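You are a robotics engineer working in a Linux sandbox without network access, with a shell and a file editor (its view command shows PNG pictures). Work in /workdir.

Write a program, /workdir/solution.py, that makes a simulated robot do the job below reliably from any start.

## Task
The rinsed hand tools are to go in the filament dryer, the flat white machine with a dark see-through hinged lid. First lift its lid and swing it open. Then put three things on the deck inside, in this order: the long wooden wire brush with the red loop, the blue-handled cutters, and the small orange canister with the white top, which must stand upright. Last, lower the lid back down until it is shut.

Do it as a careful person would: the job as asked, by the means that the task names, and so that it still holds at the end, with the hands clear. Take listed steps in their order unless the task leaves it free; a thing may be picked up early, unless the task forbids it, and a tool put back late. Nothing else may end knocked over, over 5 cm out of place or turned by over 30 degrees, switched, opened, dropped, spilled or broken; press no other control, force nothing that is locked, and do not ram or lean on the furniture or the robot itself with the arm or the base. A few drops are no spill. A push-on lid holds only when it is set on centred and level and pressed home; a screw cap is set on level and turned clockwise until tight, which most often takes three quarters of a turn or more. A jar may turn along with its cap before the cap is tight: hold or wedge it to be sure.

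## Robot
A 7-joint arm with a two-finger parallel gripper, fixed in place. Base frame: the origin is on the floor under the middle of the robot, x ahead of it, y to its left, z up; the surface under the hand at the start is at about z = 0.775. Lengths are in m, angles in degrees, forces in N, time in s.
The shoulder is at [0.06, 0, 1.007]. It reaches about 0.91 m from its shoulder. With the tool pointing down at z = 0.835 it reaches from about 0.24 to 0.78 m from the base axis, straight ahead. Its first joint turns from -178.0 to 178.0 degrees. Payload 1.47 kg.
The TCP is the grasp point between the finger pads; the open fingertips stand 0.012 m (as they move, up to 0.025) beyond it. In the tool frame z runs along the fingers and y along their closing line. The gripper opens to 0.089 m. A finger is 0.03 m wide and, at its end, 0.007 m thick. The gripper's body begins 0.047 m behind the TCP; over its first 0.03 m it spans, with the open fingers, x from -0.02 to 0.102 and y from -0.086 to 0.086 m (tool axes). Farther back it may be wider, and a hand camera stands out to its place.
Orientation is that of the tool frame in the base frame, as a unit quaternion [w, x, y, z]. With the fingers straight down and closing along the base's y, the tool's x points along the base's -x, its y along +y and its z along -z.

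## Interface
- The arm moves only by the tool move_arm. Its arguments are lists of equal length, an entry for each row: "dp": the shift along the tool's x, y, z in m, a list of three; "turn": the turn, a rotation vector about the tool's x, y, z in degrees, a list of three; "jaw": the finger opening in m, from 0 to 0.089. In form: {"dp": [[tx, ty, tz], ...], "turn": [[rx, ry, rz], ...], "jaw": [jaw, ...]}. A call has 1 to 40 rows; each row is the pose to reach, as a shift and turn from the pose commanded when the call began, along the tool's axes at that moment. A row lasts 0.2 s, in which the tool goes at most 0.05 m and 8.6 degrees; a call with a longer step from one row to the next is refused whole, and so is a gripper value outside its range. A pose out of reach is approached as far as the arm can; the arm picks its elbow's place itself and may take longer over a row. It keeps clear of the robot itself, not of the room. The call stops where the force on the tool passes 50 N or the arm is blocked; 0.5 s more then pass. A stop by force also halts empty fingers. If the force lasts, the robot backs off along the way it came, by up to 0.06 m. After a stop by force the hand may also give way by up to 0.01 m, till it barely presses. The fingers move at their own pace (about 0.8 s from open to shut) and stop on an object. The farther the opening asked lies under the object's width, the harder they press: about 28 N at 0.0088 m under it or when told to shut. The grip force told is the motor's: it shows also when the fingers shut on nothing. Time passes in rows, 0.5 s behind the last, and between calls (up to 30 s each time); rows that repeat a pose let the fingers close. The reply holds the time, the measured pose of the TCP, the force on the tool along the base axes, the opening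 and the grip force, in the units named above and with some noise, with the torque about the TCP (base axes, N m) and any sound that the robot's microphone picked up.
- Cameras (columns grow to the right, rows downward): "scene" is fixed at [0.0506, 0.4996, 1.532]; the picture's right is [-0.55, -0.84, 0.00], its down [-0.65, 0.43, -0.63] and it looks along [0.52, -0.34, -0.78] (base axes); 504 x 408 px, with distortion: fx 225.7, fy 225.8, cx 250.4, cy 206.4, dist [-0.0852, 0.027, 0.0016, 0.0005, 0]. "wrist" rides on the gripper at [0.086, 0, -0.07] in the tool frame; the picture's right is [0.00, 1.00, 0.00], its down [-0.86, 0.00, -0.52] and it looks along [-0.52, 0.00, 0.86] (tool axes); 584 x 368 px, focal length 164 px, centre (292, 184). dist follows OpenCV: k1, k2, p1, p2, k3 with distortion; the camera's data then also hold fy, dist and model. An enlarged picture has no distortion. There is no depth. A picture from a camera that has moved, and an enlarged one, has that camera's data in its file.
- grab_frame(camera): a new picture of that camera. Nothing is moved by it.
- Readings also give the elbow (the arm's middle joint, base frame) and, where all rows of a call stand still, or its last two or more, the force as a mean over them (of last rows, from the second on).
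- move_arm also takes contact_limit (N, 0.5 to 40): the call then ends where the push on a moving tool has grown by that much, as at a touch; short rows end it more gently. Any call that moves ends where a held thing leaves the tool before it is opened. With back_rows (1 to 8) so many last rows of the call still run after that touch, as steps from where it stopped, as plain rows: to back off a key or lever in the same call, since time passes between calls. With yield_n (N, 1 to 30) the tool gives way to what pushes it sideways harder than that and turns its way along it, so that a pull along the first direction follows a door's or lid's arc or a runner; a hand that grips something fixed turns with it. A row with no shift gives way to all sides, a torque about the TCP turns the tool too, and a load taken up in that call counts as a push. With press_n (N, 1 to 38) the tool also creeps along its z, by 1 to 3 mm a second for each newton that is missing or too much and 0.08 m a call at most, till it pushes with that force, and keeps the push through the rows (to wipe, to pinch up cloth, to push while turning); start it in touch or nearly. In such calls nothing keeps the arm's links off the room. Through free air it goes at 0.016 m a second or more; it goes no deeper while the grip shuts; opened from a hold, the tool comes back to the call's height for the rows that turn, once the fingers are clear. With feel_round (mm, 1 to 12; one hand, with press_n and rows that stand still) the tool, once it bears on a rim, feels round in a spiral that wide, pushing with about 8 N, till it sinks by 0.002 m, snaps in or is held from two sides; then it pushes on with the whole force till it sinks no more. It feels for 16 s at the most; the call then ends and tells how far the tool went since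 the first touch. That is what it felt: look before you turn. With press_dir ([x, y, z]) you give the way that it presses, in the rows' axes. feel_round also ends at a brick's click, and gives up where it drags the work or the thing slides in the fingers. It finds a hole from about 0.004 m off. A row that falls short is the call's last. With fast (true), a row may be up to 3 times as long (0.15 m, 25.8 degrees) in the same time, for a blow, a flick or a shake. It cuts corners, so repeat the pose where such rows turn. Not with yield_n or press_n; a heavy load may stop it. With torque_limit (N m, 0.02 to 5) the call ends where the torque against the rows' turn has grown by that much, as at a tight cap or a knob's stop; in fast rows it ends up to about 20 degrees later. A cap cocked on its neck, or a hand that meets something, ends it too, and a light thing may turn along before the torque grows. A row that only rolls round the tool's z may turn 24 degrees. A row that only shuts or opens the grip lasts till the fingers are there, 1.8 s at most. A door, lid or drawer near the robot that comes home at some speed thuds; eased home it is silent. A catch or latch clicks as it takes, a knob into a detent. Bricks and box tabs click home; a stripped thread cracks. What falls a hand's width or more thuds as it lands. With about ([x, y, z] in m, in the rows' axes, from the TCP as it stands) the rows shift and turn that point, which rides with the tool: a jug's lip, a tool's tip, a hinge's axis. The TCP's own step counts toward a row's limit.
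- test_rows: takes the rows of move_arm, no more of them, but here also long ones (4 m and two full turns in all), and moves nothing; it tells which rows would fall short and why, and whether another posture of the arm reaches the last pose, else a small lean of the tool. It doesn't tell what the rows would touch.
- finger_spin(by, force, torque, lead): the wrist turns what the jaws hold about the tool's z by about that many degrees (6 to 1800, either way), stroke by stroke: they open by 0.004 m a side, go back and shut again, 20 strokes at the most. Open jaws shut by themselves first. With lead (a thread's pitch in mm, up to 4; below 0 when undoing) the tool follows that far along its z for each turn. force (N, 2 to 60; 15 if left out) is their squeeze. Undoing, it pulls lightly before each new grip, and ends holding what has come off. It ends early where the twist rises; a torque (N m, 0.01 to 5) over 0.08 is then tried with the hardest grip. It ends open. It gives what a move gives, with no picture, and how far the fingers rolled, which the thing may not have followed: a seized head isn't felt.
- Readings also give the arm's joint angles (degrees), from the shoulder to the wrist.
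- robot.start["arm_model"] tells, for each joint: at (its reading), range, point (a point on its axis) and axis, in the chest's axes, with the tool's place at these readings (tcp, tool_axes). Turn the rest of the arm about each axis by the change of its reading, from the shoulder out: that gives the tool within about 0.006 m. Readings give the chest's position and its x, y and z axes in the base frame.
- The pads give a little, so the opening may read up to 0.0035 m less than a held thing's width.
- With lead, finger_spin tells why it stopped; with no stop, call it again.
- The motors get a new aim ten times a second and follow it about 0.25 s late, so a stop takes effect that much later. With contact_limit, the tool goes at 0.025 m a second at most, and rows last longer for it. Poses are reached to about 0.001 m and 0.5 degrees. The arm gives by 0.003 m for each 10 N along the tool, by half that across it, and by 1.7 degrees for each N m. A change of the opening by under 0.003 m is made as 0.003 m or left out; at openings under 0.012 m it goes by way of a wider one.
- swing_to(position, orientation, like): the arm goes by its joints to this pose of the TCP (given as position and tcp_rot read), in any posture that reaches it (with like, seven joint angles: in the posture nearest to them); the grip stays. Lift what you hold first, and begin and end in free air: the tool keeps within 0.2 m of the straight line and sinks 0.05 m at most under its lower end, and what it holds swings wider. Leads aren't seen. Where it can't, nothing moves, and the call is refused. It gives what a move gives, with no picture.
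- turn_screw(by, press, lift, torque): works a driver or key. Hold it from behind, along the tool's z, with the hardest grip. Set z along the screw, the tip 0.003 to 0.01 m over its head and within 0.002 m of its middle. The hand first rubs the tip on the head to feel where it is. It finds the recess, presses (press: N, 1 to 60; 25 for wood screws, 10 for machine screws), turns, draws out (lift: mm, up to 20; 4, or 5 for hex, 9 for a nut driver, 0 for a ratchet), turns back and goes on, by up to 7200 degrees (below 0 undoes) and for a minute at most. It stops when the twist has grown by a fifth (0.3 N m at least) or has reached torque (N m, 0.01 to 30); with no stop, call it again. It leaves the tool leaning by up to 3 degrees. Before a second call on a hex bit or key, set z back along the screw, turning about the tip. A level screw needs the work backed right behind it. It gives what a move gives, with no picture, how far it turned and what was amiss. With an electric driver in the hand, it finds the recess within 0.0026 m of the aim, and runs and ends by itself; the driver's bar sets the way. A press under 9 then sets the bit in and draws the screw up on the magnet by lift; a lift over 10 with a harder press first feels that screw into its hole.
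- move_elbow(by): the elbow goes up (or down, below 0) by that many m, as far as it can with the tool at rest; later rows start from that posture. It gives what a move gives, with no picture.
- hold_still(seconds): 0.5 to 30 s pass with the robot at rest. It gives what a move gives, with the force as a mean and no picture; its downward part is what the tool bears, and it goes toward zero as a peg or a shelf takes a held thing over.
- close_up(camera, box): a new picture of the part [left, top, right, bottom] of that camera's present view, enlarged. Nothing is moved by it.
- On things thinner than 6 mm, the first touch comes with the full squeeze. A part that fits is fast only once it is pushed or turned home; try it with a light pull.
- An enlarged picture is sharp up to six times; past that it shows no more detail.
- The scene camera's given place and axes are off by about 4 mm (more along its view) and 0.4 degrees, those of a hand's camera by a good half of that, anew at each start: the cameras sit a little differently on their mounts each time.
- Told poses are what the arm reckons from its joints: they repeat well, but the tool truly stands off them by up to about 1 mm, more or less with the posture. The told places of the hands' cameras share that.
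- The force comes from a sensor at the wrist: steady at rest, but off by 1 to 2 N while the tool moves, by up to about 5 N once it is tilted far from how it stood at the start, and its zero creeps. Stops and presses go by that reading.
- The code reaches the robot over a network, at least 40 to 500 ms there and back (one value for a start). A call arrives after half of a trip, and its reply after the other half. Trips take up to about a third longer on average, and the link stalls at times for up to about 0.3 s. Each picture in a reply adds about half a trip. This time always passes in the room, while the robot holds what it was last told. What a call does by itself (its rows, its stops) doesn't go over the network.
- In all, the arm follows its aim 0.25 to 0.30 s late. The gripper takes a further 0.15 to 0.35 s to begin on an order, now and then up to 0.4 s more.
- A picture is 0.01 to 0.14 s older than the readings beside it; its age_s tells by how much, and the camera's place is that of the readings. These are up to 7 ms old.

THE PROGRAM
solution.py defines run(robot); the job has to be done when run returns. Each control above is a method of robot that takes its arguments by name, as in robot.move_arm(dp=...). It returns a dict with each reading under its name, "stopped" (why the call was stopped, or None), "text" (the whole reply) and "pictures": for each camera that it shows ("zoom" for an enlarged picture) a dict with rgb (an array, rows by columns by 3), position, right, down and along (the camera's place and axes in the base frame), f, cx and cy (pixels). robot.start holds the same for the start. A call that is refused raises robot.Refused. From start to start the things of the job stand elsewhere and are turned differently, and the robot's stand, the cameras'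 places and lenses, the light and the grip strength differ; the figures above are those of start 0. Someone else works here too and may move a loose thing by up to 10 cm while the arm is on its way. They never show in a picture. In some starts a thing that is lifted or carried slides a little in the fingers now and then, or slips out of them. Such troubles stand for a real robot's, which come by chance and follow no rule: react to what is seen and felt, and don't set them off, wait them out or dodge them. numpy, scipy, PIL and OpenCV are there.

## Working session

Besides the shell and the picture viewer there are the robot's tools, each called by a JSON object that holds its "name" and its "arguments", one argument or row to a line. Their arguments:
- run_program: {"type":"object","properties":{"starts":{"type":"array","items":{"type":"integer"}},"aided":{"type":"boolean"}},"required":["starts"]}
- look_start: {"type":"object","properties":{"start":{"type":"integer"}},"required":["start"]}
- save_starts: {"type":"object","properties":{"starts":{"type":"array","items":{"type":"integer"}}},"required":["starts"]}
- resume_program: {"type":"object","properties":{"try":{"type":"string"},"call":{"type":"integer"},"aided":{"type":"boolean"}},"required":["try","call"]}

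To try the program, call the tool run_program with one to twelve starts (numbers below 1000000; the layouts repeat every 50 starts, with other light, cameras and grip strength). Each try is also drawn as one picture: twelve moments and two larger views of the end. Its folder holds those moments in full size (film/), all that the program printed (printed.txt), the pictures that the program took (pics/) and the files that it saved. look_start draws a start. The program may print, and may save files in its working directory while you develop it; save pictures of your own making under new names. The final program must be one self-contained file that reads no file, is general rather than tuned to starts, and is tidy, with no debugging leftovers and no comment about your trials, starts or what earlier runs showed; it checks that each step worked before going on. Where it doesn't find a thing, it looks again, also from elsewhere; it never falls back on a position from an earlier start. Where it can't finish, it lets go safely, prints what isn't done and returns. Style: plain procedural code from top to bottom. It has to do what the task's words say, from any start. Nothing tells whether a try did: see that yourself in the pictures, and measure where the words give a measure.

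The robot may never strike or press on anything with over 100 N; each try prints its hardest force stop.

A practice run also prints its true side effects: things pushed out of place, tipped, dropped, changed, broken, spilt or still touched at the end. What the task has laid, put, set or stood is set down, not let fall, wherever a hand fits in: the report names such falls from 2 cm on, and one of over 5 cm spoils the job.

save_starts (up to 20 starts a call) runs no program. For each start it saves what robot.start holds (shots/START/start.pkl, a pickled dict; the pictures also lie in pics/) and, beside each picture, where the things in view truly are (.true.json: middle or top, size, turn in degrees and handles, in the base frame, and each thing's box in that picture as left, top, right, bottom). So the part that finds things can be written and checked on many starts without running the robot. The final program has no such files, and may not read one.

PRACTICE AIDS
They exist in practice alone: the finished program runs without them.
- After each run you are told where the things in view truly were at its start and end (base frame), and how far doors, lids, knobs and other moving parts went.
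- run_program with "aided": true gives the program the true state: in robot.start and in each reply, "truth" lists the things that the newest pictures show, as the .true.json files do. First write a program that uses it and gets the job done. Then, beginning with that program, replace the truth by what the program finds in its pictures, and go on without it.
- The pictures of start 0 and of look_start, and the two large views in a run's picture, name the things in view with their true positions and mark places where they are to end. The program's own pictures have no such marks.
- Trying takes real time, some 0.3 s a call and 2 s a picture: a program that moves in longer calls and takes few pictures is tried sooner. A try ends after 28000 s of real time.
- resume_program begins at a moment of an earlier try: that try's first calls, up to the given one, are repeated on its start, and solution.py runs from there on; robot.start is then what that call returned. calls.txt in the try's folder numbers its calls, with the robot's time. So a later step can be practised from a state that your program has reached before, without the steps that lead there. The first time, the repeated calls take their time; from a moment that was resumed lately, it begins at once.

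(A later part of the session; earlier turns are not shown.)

```bash
cd /workdir && ls -la . src runs && cat mk_aided.sh && cat src/head.py && cat src/a_kin.py
```

```text
.:
total 112
drwxr-xr-x  8 agent agent  4096 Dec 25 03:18 .
drwxr-xr-x 22 root  root   4096 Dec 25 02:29 ..
-rw-r--r--  1 agent agent  2028 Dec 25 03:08 e1.py
-rw-r--r--  1 agent agent  2397 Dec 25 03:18 fake.py
-rw-r--r--  1 agent agent  5453 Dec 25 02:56 lib.py
-rw-r--r--  1 agent agent    96 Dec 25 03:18 mk_aided.sh
-rw-r--r--  1 agent agent   547 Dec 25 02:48 mont.py
drwxr-xr-x  2 agent agent  4096 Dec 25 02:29 pics
drwxr-xr-x  8 agent agent  4096 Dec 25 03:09 runs
drwxr-xr-x 42 agent agent  4096 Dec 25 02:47 shots
-rw-r--r--  1 agent agent 36422 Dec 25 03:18 solution.py
drwxr-xr-x  2 agent agent  4096 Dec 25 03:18 src
drwxr-xr-x  3 agent agent  4096 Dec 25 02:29 start0
-rw-r--r--  1 agent agent   551 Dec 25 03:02 t1.py
-rw-r--r--  1 agent agent  1035 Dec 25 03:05 t2.py
-rw-r--r--  1 agent agent  2081 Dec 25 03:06 t3.py
-rw-r--r--  1 agent agent  1134 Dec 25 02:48 tab.py
drwxr-xr-x  2 agent agent  4096 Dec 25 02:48 v
-rw-r--r--  1 agent agent  1666 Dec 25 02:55 vt.py

runs:
total 32
drwxr-xr-x 8 agent agent 4096 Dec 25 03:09 .
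drwxr-xr-x 8 agent agent 4096 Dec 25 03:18 ..
drwxr-xr-x 3 agent agent 4096 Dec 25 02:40 002_start1
drwxr-xr-x 4 agent agent 4096 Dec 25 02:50 004_start10
drwxr-xr-x 4 agent agent 4096 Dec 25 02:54 005_start10
drwxr-xr-x 4 agent agent 4096 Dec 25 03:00 006_start10
drwxr-xr-x 4 agent agent 4096 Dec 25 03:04 007_start10
drwxr-xr-x 4 agent agent 4096 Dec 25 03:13 008_start10

src:
total 56
drwxr-xr-x 2 agent agent  4096 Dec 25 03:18 .
drwxr-xr-x 8 agent agent  4096 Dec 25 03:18 ..
-rw-r--r-- 1 agent agent  6494 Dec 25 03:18 a_kin.py
-rw-r--r-- 1 agent agent 10878 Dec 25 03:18 b_move.py
-rw-r--r-- 1 agent agent  1719 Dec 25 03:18 c_truth.py
-rw-r--r-- 1 agent agent 14221 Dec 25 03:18 d_job.py
-rw-r--r-- 1 agent agent  1963 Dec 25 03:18 dbg.py
-rw-r--r-- 1 agent agent  1147 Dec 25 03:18 head.py
cat src/head.py src/a_kin.py src/b_move.py src/c_truth.py src/d_job.py src/dbg.py > solution.py
"""Open the filament dryer, lay the brush, the cutters and the canister on its deck, shut it.

Lengths are in m and angles in degrees. A pose is a point p and a matrix R whose columns are axes.
"""
from itertools import product
from types import SimpleNamespace

import cv2
import numpy as np
from scipy.spatial.transform import Rotation

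X, Y, UP = np.eye(3)
BENCH = 0.775                       # height of the bench top
JAW_OPEN = 0.089
STRETCHED = 27.0                    # elbow angle at which the arm is as good as straight
SWIVELS = (-90, -60, -30, 0, 30)    # third-joint angles that are tried for each pose
CAMERA = np.array([0.086, 0, -0.07])    # wrist camera in the tool frame
POLE = (-0.1, 0.165)                # the scene camera's pole on the robot's stand

# The dryer's own frame lies on the hinge: x towards the handle, y along the hinge, z up.
HINGE_HEIGHT = 0.052
HANDLE = np.array([0.285, 0, 0.06])
DECK = np.array([0.131, 0, 0.003])  # middle of the deck's top
INSIDE = 0.117                      # half the room inside the lid's walls
LID_OPEN = 88.0


class Unfinished(Exception):
    """A step that could not be done."""


# ---------------------------------------------------------------- geometry

def turn(axis, degrees):
    """Rotation matrix about an axis; an array of angles gives a stack of matrices."""
    return Rotation.from_rotvec(np.multiply.outer(np.radians(degrees), axis)).as_matrix()


def heading(yaw):
    return np.array([np.cos(np.radians(yaw)), np.sin(np.radians(yaw)), 0.0])


def wrap(degrees):
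    return (degrees + 180) % 360 - 180


def rotation_vector(R):
    return Rotation.from_matrix(R).as_rotvec()


def hand_axes(yaw, lean=0.0, roll=0.0):
    """Tool axes: pointing down with the camera towards yaw, then tipped towards the camera's
    side by lean (about the closing line), then rolled about the level line of yaw."""
    return turn(UP, yaw) @ turn(X, roll) @ turn(Y, -lean) @ np.diag([1.0, -1.0, -1.0])


# ---------------------------------------------------------------- arm model

def load_arm(start):
    model, chest = start["arm_model"], np.array(start["chest position"])
    axes = np.array(model["axis"])
    axes /= np.linalg.norm(axes, axis=1, keepdims=True)
    cross = np.cross(np.eye(3), axes[:, None])
    low, high = np.array(model["range"]).T
    return SimpleNamespace(at=np.array(model["at"]), low=low, high=high, axes=axes, cross=cross,
                           points=np.array(model["point"]) + chest, tcp=np.array(model["tcp"]) + chest,
                           tool=Rotation.from_matrix(np.array(model["tool_axes"]).T).as_matrix())


def forward(arm, q):
    """TCP, tool axes, joint points and joint axes for each row of joint angles."""
    angle = np.radians(np.atleast_2d(q) - arm.at)[:, :, None, None]
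    turns = np.eye(3) + np.sin(angle) * arm.cross + (1 - np.cos(angle)) * (arm.cross @ arm.cross)
    R, shift = np.tile(np.eye(3), (len(angle), 1, 1)), np.zeros((len(angle), 3))
    points, axes = [], []
    for j in range(7):
        points.append(R @ arm.points[j] + shift)
        axes.append(R @ arm.axes[j])
        R = R @ turns[:, j]
        shift = points[-1] - R @ arm.points[j]
    return R @ arm.tcp + shift, R @ arm.tool, np.stack(points, 1), np.stack(axes, 1)


def inverse(arm, p, R, q, rounds, keep_swivel=False):
    """Joint angles for the poses by least joint motion from q (as the robot follows rows), and
    which of them are reached. With keep_swivel the third joint, which swings the elbow, stays."""
    q = np.array(q, float)
    for _ in range(rounds):
        tcp, tool, points, axes = forward(arm, q)
        error = np.hstack([p - tcp, 0.3 * rotation_vector(R @ tool.transpose(0, 2, 1))])
        J = np.concatenate([np.cross(axes, tcp[:, None] - points), 0.3 * axes], 2)
        if keep_swivel:
            J[:, 2] = 0
        step = (J @ np.linalg.solve(J.transpose(0, 2, 1) @ J + 5e-5 * np.eye(6), error[..., None]))[..., 0]
        q += np.degrees(step * np.minimum(1, 0.4 / (np.abs(step).max(1, keepdims=True) + 1e-9)))
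        q[:, 3] = np.maximum(q[:, 3], STRETCHED)
    return q, np.linalg.norm(error, axis=1) < 5e-4


def postures(arm, p, R, swivel):
    """Joint angles for the poses with the third joint at swivel, and which of them are reached."""
    offset = p - arm.points[0]
    bearing = np.degrees(np.arctan2(offset[:, 1], offset[:, 0]))
    hand_yaw = np.degrees(np.arctan2(R[:, 0, 1], -R[:, 1, 1]))
    q = np.zeros((len(p), 7))
    q[:] = 0, 35, 0, 80, 0, 70, 0
    q[:, 0], q[:, 2], q[:, 4], q[:, 6] = bearing - 0.7 * swivel, swivel, -0.5 * swivel, bearing - hand_yaw
    q, reached = inverse(arm, p, R, q, 14, keep_swivel=True)
    q[:, 6] = wrap(q[:, 6])
    return q, reached


def joint_room(arm, q):
    """Degrees left to the nearest joint stop or to the stretched elbow."""
    return np.minimum(np.minimum(q - arm.low, arm.high - q).min(1), q[:, 3] - STRETCHED)


def arm_balls(arm, q):
    """Centres and radii of balls that cover the links, for each row of joint angles."""
    _, _, points, axes = forward(arm, q)
    shoulder, elbow, wrist = points[:, 1], points[:, 3], points[:, 4]
    balls = [(shoulder + a * axes[:, 2] + b * axes[:, 1], 0.058)
             for a, b in ((0.07, 0.07), (0.13, 0.03), (0.18, 0), (0.23, 0), (0.28, 0))]
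    balls += [(elbow + b * axes[:, 3], 0.055) for b in (-0.045, 0, 0.055)]
    balls += [(wrist - a * axes[:, 4], 0.05) for a in (0.06, 0.11, 0.16, 0.21, 0.26)]
    balls += [((elbow + wrist - 0.26 * axes[:, 4]) / 2 - 0.04 * axes[:, 3], 0.052)]
    balls += [(wrist + b * axes[:, 5], 0.045) for b in (-0.025, 0.025)]
    return np.stack([b[0] for b in balls], 1), np.array([b[1] for b in balls])


def hand_balls(jaw):
    """Balls (x, y, z, radius in the tool frame) that cover the hand down to the finger roots."""
    balls = [(0, 0, -0.25, 0.045), (0, 0, -0.21, 0.045), (0, 0, -0.17, 0.045),
             (0.09, 0, -0.078, 0.024), (0.06, 0, -0.115, 0.016), (-0.042, 0, -0.105, 0.024)]
    for side in (-1, 1):
        balls += [(0, side * 0.014, -0.13, 0.038), (0, side * 0.026, -0.1, 0.03), (0, side * 0.028, -0.072, 0.026),
                  (0, side * (0.028 + jaw / 2), -0.056, 0.016), (0, side * (0.012 + jaw / 2), -0.028, 0.016)]
    return np.array(balls)


def finger_tip(jaw):
    """How far the fingertips stand beyond the TCP at an opening."""
    return 0.0255 - 2.7 * (jaw - 0.019) ** 2


def finger_balls(jaw):
    return np.array([(x, side * (jaw / 2 + 0.004), finger_tip(jaw) - back, 0.005)
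                     for side in (-1, 1) for x in (-0.011, 0, 0.011) for back in (0.005, 0.02)])


def distance(solid, points):
    """Signed distance of points from a box, or from an upright cylinder (two half sizes)."""
    local = (points - solid.centre) @ solid.axes
    if len(solid.half) == 2:
        local = np.stack([np.hypot(local[..., 0], local[..., 1]), local[..., 2]], -1)
    outside = np.abs(local) - solid.half
    return np.linalg.norm(np.maximum(outside, 0), axis=-1) + np.minimum(outside.max(-1), 0)


def box(centre, axes, half):
    return SimpleNamespace(centre=np.array(centre), axes=axes, half=np.array(half))


def cylinder(x, y, bottom, radius, height):
    return box([x, y, bottom + height / 2], np.eye(3), [radius, height / 2])


def gap(solids, centres, radii):
    """Least gap between the solids and each row of balls."""
    least = np.full(len(centres), 1.0)
    for solid in solids:
        least = np.minimum(least, (distance(solid, centres) - radii).min(1))
    return least


def tool_gap(solids, p, R, balls):
    return gap(solids, p[:, None] + balls[:, :3] @ R.transpose(0, 2, 1), balls[:, 3])
```

```bash
cd /workdir && cat src/b_move.py && cat src/c_truth.py && cat src/dbg.py
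```

```text
# ---------------------------------------------------------------- the things and the room

def chain(points, radius, spacing):
    """Balls along a polyline."""
    points = np.array(points, float)
    along = np.r_[0, np.cumsum(np.linalg.norm(np.diff(points, axis=0), axis=1))]
    steps = np.linspace(0, along[-1], int(along[-1] / spacing) + 2)
    return np.column_stack([np.interp(steps, along, points[:, k]) for k in range(3)] + [0 * steps + radius])


def cutters_handle(side):
    return [(x, side * y, 0) for x, y in ((0.021, 0.012), (0, 0.024), (-0.02, 0.034), (-0.04, 0.041), (-0.055, 0.046))]


def shapes():
    """Each thing in its own frame, with x along its length: balls that cover it, the ways it can
    rest (axes, height of the origin) and its grips (point, direction of the gripped part, cost)."""
    brush = SimpleNamespace(
        name="brush", jaw=0.04, widths=(0.008, 0.032), max_roll=30,
        balls=np.vstack([chain([(-0.097, 0, 0), (0.099, 0, 0)], 0.008, 0.014),
                         chain([(0.05, -0.017, 0), (0.095, -0.017, 0)], 0.008, 0.014)]),
        rests=[(np.eye(3), 0.008)],
        grips=[((0.004, 0, 0), 0, 0.0), ((-0.046, 0, 0), 0, 0.2)])
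    cutters = SimpleNamespace(
        name="cutters", jaw=0.026, widths=(0.005, 0.02), max_roll=0,
        balls=np.vstack([chain(cutters_handle(1), 0.005, 0.01), chain(cutters_handle(-1), 0.005, 0.01),
                         chain([(0.03, 0, 0), (0.055, 0, 0)], 0.007, 0.01)]),
        rests=[(np.eye(3), 0.005)],
        grips=[((-0.012, side * 0.030, 0), -side * 25.5, 0.0) for side in (1, -1)])
    canister = SimpleNamespace(
        name="canister", jaw=0.08, widths=(0.036, 0.05), max_roll=0,
        balls=np.array([(0.012 * np.cos(a), 0.012 * np.sin(a), z, 0.012) for a in np.arange(6) * np.pi / 3
                        for z in (-0.014, 0.014)]),
        rests=[(np.eye(3), 0.026)],
        grips=[((0, 0, 0.003), yaw, 0.0) for yaw in range(0, 180, 20)])
    return brush, cutters, canister


def placed(balls, p, R):
    return np.column_stack([p + balls[:, :3] @ R.T, balls[:, 3]])


def ball_solids(balls):
    return [cylinder(x, y, z - r, r, 2 * r) for x, y, z, r in balls]


def lid_axes(dryer, angle):
    return dryer.R @ turn(Y, -np.asarray(angle, float))


def dryer_solids(dryer, angle):
    lid = lid_axes(dryer, angle)
    return [box(dryer.p + dryer.R @ (0.13, 0, -0.025), dryer.R, (0.128, 0.125, 0.027)),
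            box(dryer.p + dryer.R @ (0.286, 0, -0.02), dryer.R, (0.024, 0.125, 0.032)),
            box(dryer.p + lid @ (0.13, 0, 0.04), lid, (0.125, 0.124, 0.041))]


def handle_solid(dryer, angle):
    lid = lid_axes(dryer, angle)
    return box(dryer.p + lid @ (0.272, 0, 0.06), lid, (0.019, 0.049, 0.006))


def thing_solids(job, but=None):
    return [solid for thing in job.seen.values() if thing.shape is not but
            for solid in ball_solids(placed(thing.shape.balls, thing.p, thing.R))]


def room(job, lid=None):
    """Everything to keep off, apart from the bench top and the three things."""
    solids = job.stand + job.spools + job.bottles
    if job.dryer is None:
        return solids
    if lid is None:
        return solids + dryer_solids(job.dryer, job.lid) + [handle_solid(job.dryer, job.lid)]
    return solids + dryer_solids(job.dryer, lid)


# ---------------------------------------------------------------- moving

def measured(job):
    w, x, y, z = job.reply["tcp_rot"]
    return np.array(job.reply["position"]), Rotation.from_quat([x, y, z, w]).as_matrix()


def note(job, reply, aim=None):
    """Take in a reply and keep track of the commanded pose. Tells whether the move ran to its end."""
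    job.reply, job.q = reply, np.array(reply["joint angles"])
    whole = not reply["stopped"] and not any(key.startswith("out of reach") for key in reply)
    job.p, job.R = aim if whole and aim else measured(job)
    return whole


def glide(job, poses, step=0.03, **options):
    """Move the tool through the poses on straight lines."""
    rows, (p0, R0) = [], (job.p, job.R)
    for p, R in poses:
        twist = rotation_vector(R0.T @ R)
        count = int(max(np.linalg.norm(p - p0) / step, np.degrees(np.linalg.norm(twist)) / 6)) + 1
        rows += [(p0 + (p - p0) * t, R0 @ Rotation.from_rotvec(twist * t).as_matrix())
                 for t in np.arange(1, count + 1) / count]
        p0, R0 = p, R
    for first in range(0, len(rows), 40):
        part = rows[first:first + 40]
        reply = job.robot.move_arm(dp=[(job.R.T @ (p - job.p)).tolist() for p, _ in part],
                                   turn=[np.degrees(rotation_vector(job.R.T @ R)).tolist() for _, R in part],
                                   jaw=[job.jaw] * len(part), **options)
        if not note(job, reply, part[-1]):
            return False
    return True


def set_jaw(job, opening):
    """Open or shut the fingers and give the width at which they stand."""
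    job.jaw = float(opening)
    glide(job, [(job.p, job.R)])
    return job.reply["gripper_width"]


def bench_solid():
    return box((0, 0, BENCH - 1), np.eye(3), (5, 5, 1))


def route_gaps(job, q, solids):
    """Gaps of the links and of the hand with its load, for each row of joint angles."""
    p, R, _, _ = forward(job.arm, q)
    balls = np.vstack([hand_balls(job.jaw), finger_balls(job.jaw)[::2], job.load])
    return np.column_stack([gap(solids, *arm_balls(job.arm, q)), tool_gap(solids, p, R, balls)])


def route(job, goal):
    """Joint waypoints to the goal posture that keep the arm, the hand and its load clear."""
    solids = room(job) + [bench_solid()]
    solids += [bounding_box(thing) for thing in job.seen.values()]
    ends = np.array([job.q, goal])
    wanted = np.minimum((0.035, 0.025), route_gaps(job, ends, solids).min(0) - 0.002)
    t = np.linspace(0, 1, 9)[1:, None]
    middle = np.array([job.q + (goal - job.q) / 3, goal - (goal - job.q) / 3])
    spread, random = np.full((2, 7), 14.0), np.random.default_rng(0)
    best, tries = None, middle[None]
    for generation in range(9):
        corners = np.concatenate([np.tile(ends[0], (len(tries), 1, 1)), tries, np.tile(ends[1], (len(tries), 1, 1))], 1)
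        q = corners[:, :-1, None] + np.diff(corners, axis=1)[:, :, None] * t
        lack = np.maximum(wanted - route_gaps(job, q.reshape(-1, 7), solids), 0).reshape(len(tries), -1)
        length = np.linalg.norm(np.diff(corners, axis=1) * (1, 1, 0.7, 1, 0.5, 0.7, 0.2), axis=2).sum(1)
        order = np.argsort(length + 2000 * lack.sum(1) + 20000 * lack.max(1))
        best, worst_lack = tries[order[0]], lack[order[0]].max()
        if worst_lack < 0.001 and (generation == 0 or generation >= 4):
            break
        if generation:
            middle, spread = tries[order[:12]].mean(0), tries[order[:12]].std(0) + 2
        tries = np.vstack([best[None], middle + spread * random.standard_normal((120, 2, 7))])
        tries = np.clip(tries, job.arm.low + 8, job.arm.high - 8)
        tries[..., 3] = np.maximum(tries[..., 3], STRETCHED + 6)
    if worst_lack > 0.012:
        return None
    return [goal] if generation == 0 else [*best, goal]


def bounding_box(thing):
    balls = thing.shape.balls
    low, high = (balls[:, :3] - balls[:, 3:]).min(0), (balls[:, :3] + balls[:, 3:]).max(0)
    return box(thing.p + thing.R @ (low + high) / 2, thing.R, (high - low) / 2)


def travel(job, goal):
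    """Swing through free air to a posture, in legs short enough to follow the checked route."""
    corners = route(job, goal)
    if corners is None:
        return False
    for corner in corners:
        start = job.q
        legs = int(np.abs(corner - start)[:6].max() / 30) + 1
        for t in np.arange(1, legs + 1) / legs:
            q = start + (corner - start) * t
            p, R, _, _ = forward(job.arm, q)
            x, y, z, w = Rotation.from_matrix(R[0]).as_quat().tolist()
            try:
                reply = job.robot.swing_to(position=p[0].tolist(), orientation=[w, x, y, z], like=q.tolist())
            except job.robot.Refused as e:
                debug('refused', e)
                return False
            if not note(job, reply, (p[0], R[0])):
                return False
            debug_swing(job, q)
    return True


# ---------------------------------------------------------------- choosing among ways to move

def shortfall(value, least, plenty):
    """Cost that grows from 0 at plenty to 1 at least, and is endless below that."""
    return np.where(value < least, np.inf, (np.maximum(plenty - value, 0) / (plenty - least)) ** 2)


def rate(job, stages, swivel):
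    """Cost of each way through the stages, and the posture in which it begins. A stage holds the
    poses of all ways, and the solids that the links and the hand must miss there."""
    cost, ways = np.full(len(swivel), np.inf), np.arange(len(swivel))
    first, reached = postures(job.arm, stages[0].p, stages[0].R, swivel)
    q, worst = first, np.zeros((len(swivel), 3))
    for stage in stages:
        p, R = stage.p[ways], stage.R[ways]
        if stage is not stages[0]:
            q, reached = inverse(job.arm, p, R, q, 6)
        solids = stage.solids + [bench_solid()]
        worst = np.maximum(worst, np.column_stack([
            shortfall(np.where(reached, joint_room(job.arm, q), 0), 4, 25),
            2 * shortfall(gap(solids, *arm_balls(job.arm, q)), 0.012, 0.055),
            2 * shortfall(tool_gap(solids, p, R, hand_balls(stage.jaw)), 0.003, 0.025)]))
        fit = np.isfinite(worst).all(1)
        ways, q, worst = ways[fit], q[fit], worst[fit]
        if not len(ways):
            return cost, first
    cost[ways] = worst.sum(1) + 0.003 * np.abs(swivel[ways])
    return cost, first


def stage(p, R, solids, jaw=JAW_OPEN):
    return SimpleNamespace(p=p + np.zeros((len(R), 3)), R=R, solids=solids, jaw=jaw)


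def grid(*choices):
    """All combinations of the choices, as one array for each."""
    return np.array(list(product(*choices)), float).T


def effort(job, q):
    return 0.001 * np.abs(q - job.q)[:, :6].sum(1) + 0.0005 * np.abs(q - job.q)[:, 6]


def travel_to_best(job, cost, first):
    """Go to where the cheapest way that has a route begins, and give that way's index."""
    for way in np.argsort(cost)[:4]:
        if np.isfinite(cost[way]) and travel(job, first[way]):
            return way
    return None


def go_and_view(job, target, distance):
    """Bring the wrist camera to look down on a point from that far, as squarely as it can."""
    yaw, slant, dip, swivel = grid(range(0, 360, 30), (-30, -15, 0, 15), (5, 20), SWIVELS)
    R = hand_axes(yaw, dip - slant + 10)
    eye = target + distance * (turn(UP, yaw) @ turn(Y, slant) @ UP)
    cost, first = rate(job, [stage(eye - R @ CAMERA, R, room(job) + thing_solids(job))], swivel)
    return travel_to_best(job, cost + effort(job, first) + 0.02 * np.abs(slant) + 0.01 * dip, first) is not None


def from_truth(job, shape, truth):
    t = [t for t in truth if t['name'] == NAMES[shape.name]]
    if not t: return None
    p, R = true_pose(shape.name, t[0]); print('   true', shape.name, t[0]['centre'], t[0]['yaw'], t[0]['tilt'], t[0]['foot_top_z'])
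    floor = BENCH if p[2] < 0.82 else 0.83
    p[2] = floor + shape.rests[0][1]
    job.seen[shape.name] = SimpleNamespace(shape=shape, p=p, R=R, rest=0, floor=floor)
    return job.seen[shape.name]
def sight(job, shape, near):
    r = debug_shot(job, 'sight ' + shape.name)
    return from_truth(job, shape, r['truth'])
def search(job, shape):
    go_and_view(job, job.dryer.p + job.dryer.R @ (0.22, 0.2, -0.05), 0.38)
    return sight(job, shape, None)
def survey(job):
    debug_keep(job, 'start', job.robot.start)
    job.dryer = d = true_dryer(TRUE['filament dryer lid'])
    for u, v in ((.239, .566), (.444, .564), (.038, .554)):
        c = d.p + d.R @ (u, v, 0); job.spools.append(cylinder(c[0], c[1], BENCH, .1, .066))
    c = d.p + d.R @ (.009, .402, 0); job.bottles.append(cylinder(c[0], c[1], BENCH, .038, .161))
    print(go_and_view(job, d.p + d.R @ (0.24, 0.33, -0.05), 0.40))
    r = debug_shot(job, 'strip')
    for shape in job.shapes: from_truth(job, shape, r['truth'])
    print(go_and_view(job, d.p + d.R @ (0.16, 0, 0.08), 0.30))
    debug_shot(job, 'dryer')
def look_at_handle(job):
    debug_shot(job, 'handle'); L = TRUE['filament dryer lid']
    job.dryer = true_dryer(L); job.lid = L['now']
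def look_at_deck(job):
    print(go_and_view(job, job.dryer.p + job.dryer.R @ (DECK + (0.02, 0, 0)), 0.27))
    debug_shot(job, 'deck'); L = TRUE['filament dryer lid']
    job.dryer = true_dryer(L); job.lid = L['now']; debug_state(job, 'deck')


import pickle, time
np.set_printoptions(precision=4, suppress=True, linewidth=200)
SHOTS = []
TRUE = {}
def debug(*a): print(*a)
def debug_truth(reply):
    for t in reply.get('truth', []): TRUE[t['name']] = t
def debug_state(job, tag):
    r = job.reply; debug_truth(r); L = TRUE.get('filament dryer lid', {})
    extra = [v for k, v in r.items() if k.startswith('out of') or 'sound' in k or 'hear' in k]
    print(f"{r['clock']:6.1f} #{job.robot._n} {tag} | p {r['position']} F {r['wrist_force']} w {r['gripper_width']} q {np.round(r['joint angles']).astype(int).tolist()} lid {L.get('now')} {L.get('pivot')}", (r['stopped'] or '')[:70], *extra)
def debug_swing(job, q):
    if np.abs(job.q - q).max() > 6: print('   SWING DEVIATES', job.q - q)
def debug_keep(job, tag, reply):
    debug_truth(reply)
    for cam, p in reply['pictures'].items():
        SHOTS.append(dict(tag=tag, cam=cam, pic={k: v for k, v in p.items() if k != 'rgb'}, png=cv2.imencode('.png', p['rgb'])[1], truth=reply.get('truth'), all=dict(TRUE), jaw=reply.get('gripper_width', job.reply['gripper_width']), q=job.q))
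def debug_shot(job, tag):
    r = job.robot.grab_frame(camera='wrist'); debug_keep(job, tag, r); return r
def debug_placed(job, shape, spot):
    t = job.seen.get(shape.name)
    print('   placed', shape.name, t and (job.dryer.R.T @ (t.p - spot), 'wall', wall_gap(job, shape, t.p[None], t.R[None])))
def debug_save(): pickle.dump(SHOTS, open('shots.pkl', 'wb'))
NAMES = dict(brush='brass brush', cutters='flush cutters', canister='spent desiccant canister')
def true_pose(name, t):
    c = np.array(t['centre'])
    if name == 'canister': return c, np.eye(3)
    R = turn(UP, t['yaw'] + 90)
    return c + R @ ((0, 0.0025, -0.005) if name == 'brush' else (0, 0.021, 0)), R
def true_dryer(L):
    a = np.array(L['axis']); p = np.array(L['pivot'])
    return SimpleNamespace(p=np.array([p[0], p[1], BENCH + HINGE_HEIGHT]), R=turn(UP, np.degrees(np.arctan2(a[0], -a[1]))))
```

```bash
cd /workdir && cat src/d_job.py && cat fake.py && cat tab.py vt.py
```

```text
# ---------------------------------------------------------------- the lid

def handle_poses(job, angle, side, lean, pitch, follow):
    """Tool poses that hold the handle bar at a lid angle. The bar rolls between the pads, so the
    tool need follow only a part of the lid's turn."""
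    R = job.dryer.R @ turn(Y, -(pitch + follow * angle)) @ hand_axes(90 * side, lean)
    return job.dryer.p + lid_axes(job.dryer, angle) @ HANDLE - 0.008 * R[..., 2], R


def reach_handle(job, goal):
    """Bring the open fingers over the handle in a way that lets the lid be swung to the goal."""
    *ways, swivel = grid((-1, 1), range(-30, 31, 10), (-8, 0, 8), (0, 0.15, 0.3), SWIVELS)
    angles = np.linspace(job.lid, goal, 7)
    stages = [stage(*handle_poses(job, angle, *ways), room(job, angle), 0.03) for angle in angles]
    above = [stage(end.p - 0.06 * end.R[..., 2], end.R, end.solids) for end in (stages[0], stages[-1])]
    cost, first = rate(job, above[:1] + stages + above[1:], swivel)
    cost += effort(job, first) + 0.015 * np.abs(ways[1]) + 0.02 * np.abs(ways[2]) + 0.5 * np.abs(ways[3] - 0.15)
    way = travel_to_best(job, cost, first)
    debug('handle way', None if way is None else ([w[way] for w in ways], swivel[way], cost[way]))
    return None if way is None else [choice[way] for choice in ways]


def force(job):
    return np.array(job.reply["wrist_force"])


def swing_lid(job, goal):
    """Take the handle and swing the lid to the goal angle. Tells whether the lid followed."""
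    way = reach_handle(job, goal)
    if way is None:
        return False
    look_at_handle(job)
    p, R = handle_poses(job, job.lid, *way)
    set_jaw(job, 0.028 if job.lid < 45 else 0.06)
    glide(job, [(p - 0.05 * R[:, 2], R)])
    rest, give = force(job), np.zeros(3)
    holding = glide(job, [(p, R)], contact_limit=6) and 0.006 < set_jaw(job, 0) < 0.018
    debug_state(job, 'handle gripped')
    while holding and job.lid != goal:
        onward = lid_axes(job.dryer, job.lid) @ np.cross(HANDLE, Y) / np.linalg.norm(HANDLE)
        strain = force(job) - rest
        give += 0.00015 * (strain - onward * (strain @ onward))
        left = goal - job.lid
        last = abs(left) <= 6
        angles = np.linspace(job.lid, goal if last else job.lid + np.sign(left) * min(14, abs(left) - 5), 5)[1:]
        poses = [(p + give, R) for p, R in (handle_poses(job, angle, *way) for angle in angles)]
        whole = glide(job, poses, contact_limit=8) if last else glide(job, poses)
        job.lid = angles[-1] if whole else held_angle(job, give)
        holding = whole and job.reply["gripper_width"] > 0.006
        debug_state(job, f'lid {job.lid:.1f} give {give}')
    set_jaw(job, 0.03)
    glide(job, [(job.p - 0.06 * job.R[:, 2], job.R)], step=0.015)
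    set_jaw(job, JAW_OPEN)
    debug_state(job, 'handle left')
    return holding


def held_angle(job, give):
    p, R = measured(job)
    x, _, z = job.dryer.R.T @ (p + 0.008 * R[:, 2] - give - job.dryer.p)
    return np.degrees(np.arctan2(z, x) - np.arctan2(HANDLE[2], HANDLE[0]))


# ---------------------------------------------------------------- picking up and setting down

def yaw_of(R):
    return np.degrees(np.arctan2(-R[0, 1], R[1, 1]))


def grip_poses(thing, grip, flip, lean, roll):
    """Tool poses for grips on a thing, high enough for the fingertips to clear what it lies on."""
    shape = thing.shape
    points = np.array([g[0] for g in shape.grips])[grip.astype(int)]
    yaw = yaw_of(thing.R) + np.array([g[1] for g in shape.grips])[grip.astype(int)] + flip
    R = hand_axes(yaw, lean, roll)
    tip = finger_tip(shape.widths[0])
    corners = np.array([(x, y * (shape.jaw / 2 + 0.006), tip) for x in (-0.014, 0.014) for y in (-1, 1)])
    lowest = (corners @ R.transpose(0, 2, 1))[..., 2].min(1)
    point = thing.p + points @ thing.R.T
    back = np.maximum((thing.floor + 0.0012 - point[:, 2] - lowest) / -R[:, 2, 2], 0)
    return point - back[:, None] * R[..., 2], R


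def draw_length(job, thing):
    """How far a thing has to be drawn back along its length to come out from under the spools."""
    balls = placed(thing.shape.balls, thing.p, thing.R)
    lengths = np.arange(0, 0.2, 0.005)
    free = gap(job.spools, balls[:, :3] - lengths[:, None, None] * thing.R[:, 0], balls[:, 3])
    return 0.0 if free[0] > 0 else lengths[np.argmax(free > 0.008)]


def lift_poses(job, thing, p, R, pitch):
    """Tool poses that take the thing up from its grip. From under a spool it is first drawn out
    with its far end low, tilting by pitch to pass over what lies behind it."""
    poses, length = [], draw_length(job, thing)
    along = thing.R[:, 0]
    end = thing.p + along * thing.shape.balls[:, 0].max()
    for drawn, tilted in ((0, 0.5), (0.5, 0.8), (1, 1)) if length else ():
        tilt = turn(np.cross(UP, along), pitch * tilted)
        poses.append((end + (tilt @ (p - end)[..., None])[..., 0] - drawn * length * along + 0.01 * UP, tilt @ R))
    p, R = poses[-1] if poses else (p, R)
    return poses + [(p + max(0.05, BENCH + 0.085 - thing.floor) * UP, R)]


def deck_spots(job, thing):
    """Poses of the thing on the deck, with a cost for lying near the lid's walls or the others."""
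    shape = thing.shape
    offsets = np.arange(-0.07, 0.071, 0.01)
    x, y, yaw = grid(offsets, offsets, range(0, 360, 15))
    axes, height = shape.rests[thing.rest]
    local = turn(UP, yaw) @ axes
    p = job.dryer.p + (DECK + np.column_stack([x, y, 0 * x + height])) @ job.dryer.R.T
    R = job.dryer.R @ local
    cost = shortfall(wall_gap(job, shape, p, R), 0.012, 0.03) + 3 * np.hypot(x, y)
    near = np.isfinite(cost)
    p, R, cost, yaw = p[near], R[near], cost[near], yaw[near]
    cost += shortfall(tool_gap(thing_solids(job, shape), p, R, shape.balls), 0.004, 0.025)
    best = [k for turned in np.unique(yaw) for k in np.argsort(np.where(yaw == turned, cost, np.inf))[:2]]
    best = [k for k in best if cost[k] < cost.min() + 0.7]
    return p[best], R[best], cost[best]


def wall_gap(job, shape, p, R):
    """Gap between a thing and the lid's walls (their corners are rounded) once the lid is shut."""
    points = p[:, None] + shape.balls[:, :3] @ R.transpose(0, 2, 1)
    outside = np.abs((points - job.dryer.p) @ job.dryer.R - DECK)[..., :2] - (INSIDE - 0.025)
    beyond = np.linalg.norm(np.maximum(outside, 0), axis=-1) + np.minimum(outside.max(-1), 0) - 0.025
    return (-beyond - shape.balls[:, 3]).min(1)


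def rate_places(job, thing, hold_p, hold_R):
    """For each hold (the tool's pose in the thing's frame) the cheapest way to set the thing on the
    deck: its cost, the posture over the spot, the tool's pose at the spot and the thing's."""
    spot_p, spot_R, spot_cost = deck_spots(job, thing)
    if not len(spot_cost):
        raise Unfinished(f"no room on the deck for the {thing.shape.name}")
    hold, spot, swivel = grid(range(len(hold_p)), range(len(spot_p)), (-40, 0, 40))
    hold, spot = hold.astype(int), spot.astype(int)
    p, R = spot_p[spot] + (spot_R[spot] @ hold_p[hold, :, None])[..., 0], spot_R[spot] @ hold_R[hold]
    others = [bounding_box(other) for other in job.seen.values() if other.shape is not thing.shape]
    stages = [stage(p + height * UP, R, room(job) + others, thing.shape.jaw) for height in (0.07, 0)]
    cost, first = rate(job, stages, swivel)
    fit = np.isfinite(cost)
    cost[fit] += shortfall(tool_gap(thing_solids(job, thing.shape), p[fit], R[fit], finger_balls(thing.shape.jaw)), 0, 0.012)
    cost = (cost + spot_cost[spot]).reshape(len(hold_p), -1)
    best = cost.argmin(1) + np.arange(len(hold_p)) * cost.shape[1]
    return [SimpleNamespace(cost=cost.flat[k], q=first[k], p=p[k], R=R[k], spot=(spot_p[spot[k]], spot_R[spot[k]]))
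            for k in best]


def hold_of(thing, grip, flip, lean, roll):
    """The tool's pose in the thing's frame once the pads have squared the thing up."""
    p, R = grip_poses(thing, grip, flip, lean, roll)
    _, square = grip_poses(thing, grip, flip, lean, 0 * roll)
    point = np.array([g[0] for g in thing.shape.grips])[grip.astype(int)]
    back = np.linalg.norm(thing.p + point @ thing.R.T - p, axis=1, keepdims=True)
    hold_R = thing.R.T @ square
    return point - back * hold_R[..., 2], hold_R


def rate_picks(job, thing):
    """Ways to pick the thing up (grip, flip, lean, roll, pitch), their costs and first postures."""
    shape = thing.shape
    rolls = range(-shape.max_roll, shape.max_roll + 1, 10)
    pitches = (0, 12, 24) if draw_length(job, thing) else (0,)
    *ways, swivel = grid(range(len(shape.grips)), (0, 180), range(-40, 61, 10), rolls, pitches, SWIVELS)
    grip, flip, lean, roll, pitch = ways
    p, R = grip_poses(thing, grip, flip, lean, roll)
    others = thing_solids(job, shape)
    solids = room(job) + [bounding_box(other) for other in job.seen.values() if other.shape is not shape]
    lifts = lift_poses(job, thing, p, R, pitch)
    stages = [stage(p + 0.075 * UP, R, solids), stage(p, R, solids, shape.jaw)]
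    cost, first = rate(job, stages + [stage(*pose, solids, shape.widths[1]) for pose in lifts], swivel)
    cost += effort(job, first) + np.array([g[2] for g in shape.grips])[grip.astype(int)]
    cost += 0.0003 * lean ** 2 + 0.005 * np.maximum(-lean, 0) + 0.002 * roll ** 2 + 0.005 * pitch
    fit = np.flatnonzero(np.isfinite(cost))
    fingers = tool_gap(others + room(job)[:-4], p[fit], R[fit], finger_balls(shape.jaw))
    cost[fit] += shortfall(fingers, 0, 0.012)
    load = np.zeros(len(fit))
    for lift_p, lift_R in lifts[:-1]:
        moved = lift_R[fit] @ R[fit].transpose(0, 2, 1)
        thing_p = lift_p[fit] + (moved @ (thing.p - p[fit])[..., None])[..., 0]
        least = np.minimum(tool_gap(others, thing_p, moved @ thing.R, shape.balls),
                           tool_gap(others, lift_p[fit], lift_R[fit], finger_balls(shape.widths[1])))
        load = np.maximum(load, shortfall(least, 0.002, 0.02))
    cost[fit] += load
    fit = np.flatnonzero(np.isfinite(cost))
    if len(fit):
        kinds, kind = np.unique(np.column_stack([grip, flip, lean])[fit], axis=0, return_inverse=True)
        places = rate_places(job, thing, *hold_of(thing, *kinds.T, np.zeros(len(kinds))))
        cost[fit] += np.array([place.cost for place in places])[kind.ravel()]
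    return np.array(ways), cost, first


def holds(job, shape):
    return shape.widths[0] < job.reply["gripper_width"] < shape.widths[1]


def pick_up(job, thing):
    """Grip the thing and lift it. Gives the hold, or None when it has to be looked for again."""
    shape = thing.shape
    ways, cost, first = rate_picks(job, thing)
    way = travel_to_best(job, cost, first)
    if way is None:
        debug('no way to pick', cost.min())
        return None
    debug('pick', shape.name, ways[:, way], first[way], cost[way])
    *grip, pitch = ways[:, way, None]
    now = sight(job, shape, thing.p)
    if now is None or not same_place(now, thing):
        return None
    (p,), (R,) = grip_poses(now, *grip)
    set_jaw(job, shape.jaw)
    glide(job, [(p + 0.055 * UP, R)])
    if not glide(job, [(p, R)], contact_limit=4) and job.p[2] > p[2] + 0.003:
        debug_state(job, 'touched early')
        back_off(job)
        return None
    set_jaw(job, 0)
    debug_state(job, 'gripped')
    if not holds(job, shape):
        back_off(job)
        return None
    lifts = [(q[0], S[0]) for q, S in lift_poses(job, now, p[None], R[None], pitch)]
    del job.seen[shape.name]
    if not (glide(job, lifts[:-1], step=0.01, contact_limit=12) and glide(job, lifts[-1:], step=0.015) and holds(job, shape)):
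        debug_state(job, 'lost in lifting')
        back_off(job)
        return None
    debug_state(job, 'lifted')
    return hold_of(now, *grip)


def same_place(thing, other):
    turned = 0 if thing.shape.name == "canister" else abs(wrap(yaw_of(thing.R) - yaw_of(other.R)))
    return thing.rest == other.rest and np.linalg.norm(thing.p - other.p) < 0.015 and turned < 8


def back_off(job):
    set_jaw(job, max(job.jaw, min(JAW_OPEN, job.reply["gripper_width"] + 0.018)))
    job.load = np.zeros((0, 4))
    glide(job, [(job.p + 0.07 * UP, job.R)], step=0.015)
    set_jaw(job, JAW_OPEN)


def set_down(job, thing, hold_p, hold_R):
    """Carry the held thing to the deck, lower it till it bears and let go."""
    shape = thing.shape
    job.load = placed(shape.balls, -hold_R[0].T @ hold_p[0], hold_R[0].T)
    place, = rate_places(job, thing, hold_p, hold_R)
    debug('place', place.cost, place.q, job.dryer.R.T @ (place.spot[0] - job.dryer.p) - DECK, yaw_of(job.dryer.R.T @ place.spot[1]))
    arrived = np.isfinite(place.cost) and travel(job, place.q) and holds(job, shape)
    debug_state(job, f'carried {arrived}')
    if arrived:
        debug_shot(job, 'held')
        glide(job, [(place.p + 0.035 * UP, place.R)], step=0.015)
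        glide(job, [(place.p - 0.012 * UP, place.R)], contact_limit=4)
        debug_state(job, f'lowered {job.p - place.p}')
    back_off(job)
    return place.spot[0]


def stow(job, shape):
    """See to it that the thing lies on the deck, clear of the lid."""
    for _ in range(6):
        thing = job.seen.get(shape.name) or search(job, shape)
        hold = pick_up(job, thing)
        if hold:
            spot = set_down(job, thing, *hold)
            thing = sight(job, shape, spot)
            debug_placed(job, shape, spot)
            if thing and thing.floor > BENCH + 0.02:
                return
    raise Unfinished(f"the {shape.name} is not on the deck")


def run(robot):
    x, y, z = robot.start["pictures"]["scene"]["position"]
    job = SimpleNamespace(robot=robot, arm=load_arm(robot.start), jaw=JAW_OPEN, load=np.zeros((0, 4)),
                          stand=[cylinder(*POLE, 0, 0.03, 2), cylinder(x, y, z - 0.04, 0.05, 0.4)],
                          dryer=None, lid=0.0, spools=[], bottles=[], seen={}, shapes=shapes())
    note(job, robot.start)
    try:
        survey(job)
        swing_lid(job, LID_OPEN)
        look_at_deck(job)
        for shape in job.shapes:
            stow(job, shape)
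        look_at_deck(job)
        swing_lid(job, 0.0)
        go_and_view(job, job.dryer.p + job.dryer.R @ (0.2, 0, 0.08), 0.28)
        debug_shot(job, 'end')
    finally:
        debug_save()
"""kinematic stand-in for the robot, to test the planning offline"""
import pickle,sys,time,json
src=open('solution.py').read();exec(src)
from tab import truth
class Fake:
    class Refused(Exception): pass
    def __init__(s,i):
        s.start=pickle.load(open(f'shots/{i}/start.pkl','rb'));s.T=truth(i);s.start['truth']=list(s.T.values());s.arm=load_arm(s.start)
        s.q=np.array(s.start['joint angles']);p,R,_,_=forward(s.arm,s.q);s.p,s.R=p[0],R[0];s.w=.089;s._n=0;s.held=None;s.t=0
    def rep(s,**k):
        s._n+=1;x,y,z,w=Rotation.from_matrix(s.R).as_quat()
        return dict({'stopped':None,'clock':s.t,'position':np.round(s.p,4).tolist(),'tcp_rot':[w,x,y,z],'wrist_force':[0,0,0],'gripper_width':s.w,'joint angles':s.q.tolist(),'truth':list(s.T.values()),'pictures':{}},**k)
    def grab_frame(s,camera): return s.rep()
    def swing_to(s,position,orientation,like):
        s.q=np.array(like);p,R,_,_=forward(s.arm,s.q);s.p,s.R=p[0],R[0];s.t+=2;s.carry();return s.rep()
    def carry(s):
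        L=s.T['filament dryer lid']
        if s.held=='lid':
            d=true_dryer(L);x,_,z=d.R.T@(s.p+.008*s.R[:,2]-d.p);L['now']=round(float(np.degrees(np.arctan2(z,x)-np.arctan2(.06,.285))),1)
        elif s.held:
            t=s.T[s.held];t['centre']=np.round(s.p+s.R@s.rel[0],3).tolist();t['yaw']=round(yaw_of(s.R@s.rel[1]))
    def move_arm(s,dp,turn,jaw,**k):
        p0,R0=s.p,s.R
        for d,t in zip(dp,turn):
            p,R=p0+R0@d,R0@Rotation.from_rotvec(np.radians(t)).as_matrix();s.t+=.2
            q,ok=inverse(s.arm,p,R,s.q[None],8)
            if not ok[0] or joint_room(s.arm,q)[0]<0: print('   FAKE OUT OF REACH',q);return s.rep(**{'out of reach':'x'})
            s.q,s.p,s.R=q[0],p,R;s.carry()
        if jaw[-1]==0 and not s.held:
            n=min(NAMES.values(),key=lambda n:np.linalg.norm(s.T[n]['centre']-s.p))
            if s.p[2]>.885: s.held,s.w='lid',.011
            else:
                s.held,s.w=n,.044 if 'can' in n else .012;t=s.T[n];s.rel=(s.R.T@(t['centre']-s.p),s.R.T@globals()['turn'](UP,t['yaw']))
        elif jaw[-1]>0: s.held,s.w=None,jaw[-1]
        return s.rep()
debug_save=lambda:0
if len(sys.argv)>2: debug_state=lambda j,t:0
for i in map(int,sys.argv[1].split(',')):
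    print('=====',i);t=time.time();f=Fake(i)
    try: run(f)
    except Unfinished as e: print('UNFINISHED',e)
    print('calls',f._n,'cpu',round(time.time()-t,1))
import json,pickle,numpy as np,os
def truth(i):
    T={}
    for c in('scene','wrist'):
        for t in json.load(open(f'shots/{i}/pics/000_{c}.true.json'))['things']:
            T.setdefault(t['name'],t); T[t['name']].setdefault('cams',[]).append(c[0])
    return T
if __name__=='__main__':
  for i in range(50):
    if not os.path.exists(f'shots/{i}'): continue
    s=pickle.load(open(f'shots/{i}/start.pkl','rb'))
    T=truth(i)
    L=T['filament dryer lid'];p=np.array(L['pivot']);h=np.array(L['handles'][0]);u=(h-p)[:2];yaw=np.degrees(np.arctan2(u[1],u[0]));yaw=round(yaw/5)*5
    c,sn=np.cos(np.radians(yaw)),np.sin(np.radians(yaw));R=np.array([[c,sn],[-sn,c]])
    f=lambda q:np.round(R@(np.array(q[:2])-p[:2]),3)
    o=f'{i:2d} piv {p[:2]} yaw {yaw} base {f([0,0])} '
    for n,k in(('brass brush','B'),('flush cutters','C'),('spent desiccant canister','K')):
        if n in T: o+=f"{k} {f(T[n]['centre'])} y{(T[n]['yaw']-yaw+180)%360-180:.0f} r{np.hypot(T[n]['centre'][0]-.06,T[n]['centre'][1]):.2f} "
        else: o+=k+' none '
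    print(o,'cam',np.round(s['pictures']['scene']['position'],2),'j1',s['joint angles'][0])
import json,cv2,numpy as np
from lib import *
from mont import mont
np.set_printoptions(precision=4,suppress=True,linewidth=170)
def load(f):
    f=f.replace('.png','')
    p=json.load(open(f+'.json'))
    for k in('position','right','down','along'): p[k]=np.array(p[k])
    p['rgb']=cv2.imread(f+'.png')[...,::-1].copy();return p
def ray(p,x,y):
    d=p['along']+p['right']*(x-p['cx'])/p['f']+p['down']*(y-p['cy'])/p['f'];return d/np.linalg.norm(d)
def tri(*obs):
    A=np.zeros((3,3));b=np.zeros(3)
    for p,x,y in obs:
        d=ray(p,x,y);M=np.eye(3)-np.outer(d,d);A+=M;b+=M@p['position']
    X=np.linalg.solve(A,b);return X,[np.round(proj(p,X)[0]-[x,y],1) for p,x,y in obs]
def hit(p,x,y,z,ax=2):
    d=ray(p,x,y);return p['position']+d*(z-p['position'][ax])/d[ax]
def rect(p,O,ea,eb,ra,rb,res=0.0005,grid=0.02):
    a=np.arange(ra[0],ra[1],res);b=np.arange(rb[0],rb[1],res)
    A,B=np.meshgrid(a,b);P=np.array(O)+A.reshape(-1,1)*np.array(ea)+B.reshape(-1,1)*np.array(eb)
    uv=proj(p,P).astype(np.float32);uv[(P-p['position'])@p['along']<0.01]=-9
    im=cv2.remap(p['rgb'][...,::-1].copy(),uv[:,0].reshape(A.shape),uv[:,1].reshape(A.shape),cv2.INTER_CUBIC)
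    if grid:
        ov=im.copy()
        for g in np.arange(np.ceil(ra[0]/grid),ra[1]/grid)*grid:
            x=int(round((g-ra[0])/res));cv2.line(ov,(x,0),(x,9999),(0,255,0),1);cv2.putText(im,f'{g*100:.0f}',(x+1,10),0,.35,(255,255,0),1)
        for g in np.arange(np.ceil(rb[0]/grid),rb[1]/grid)*grid:
            x=int(round((g-rb[0])/res));cv2.line(ov,(0,x),(9999,x),(0,255,0),1);cv2.putText(im,f'{g*100:.0f}',(0,x-1),0,.35,(255,255,0),1)
        im=cv2.addWeighted(im,.75,ov,.25,0)
    return im
```

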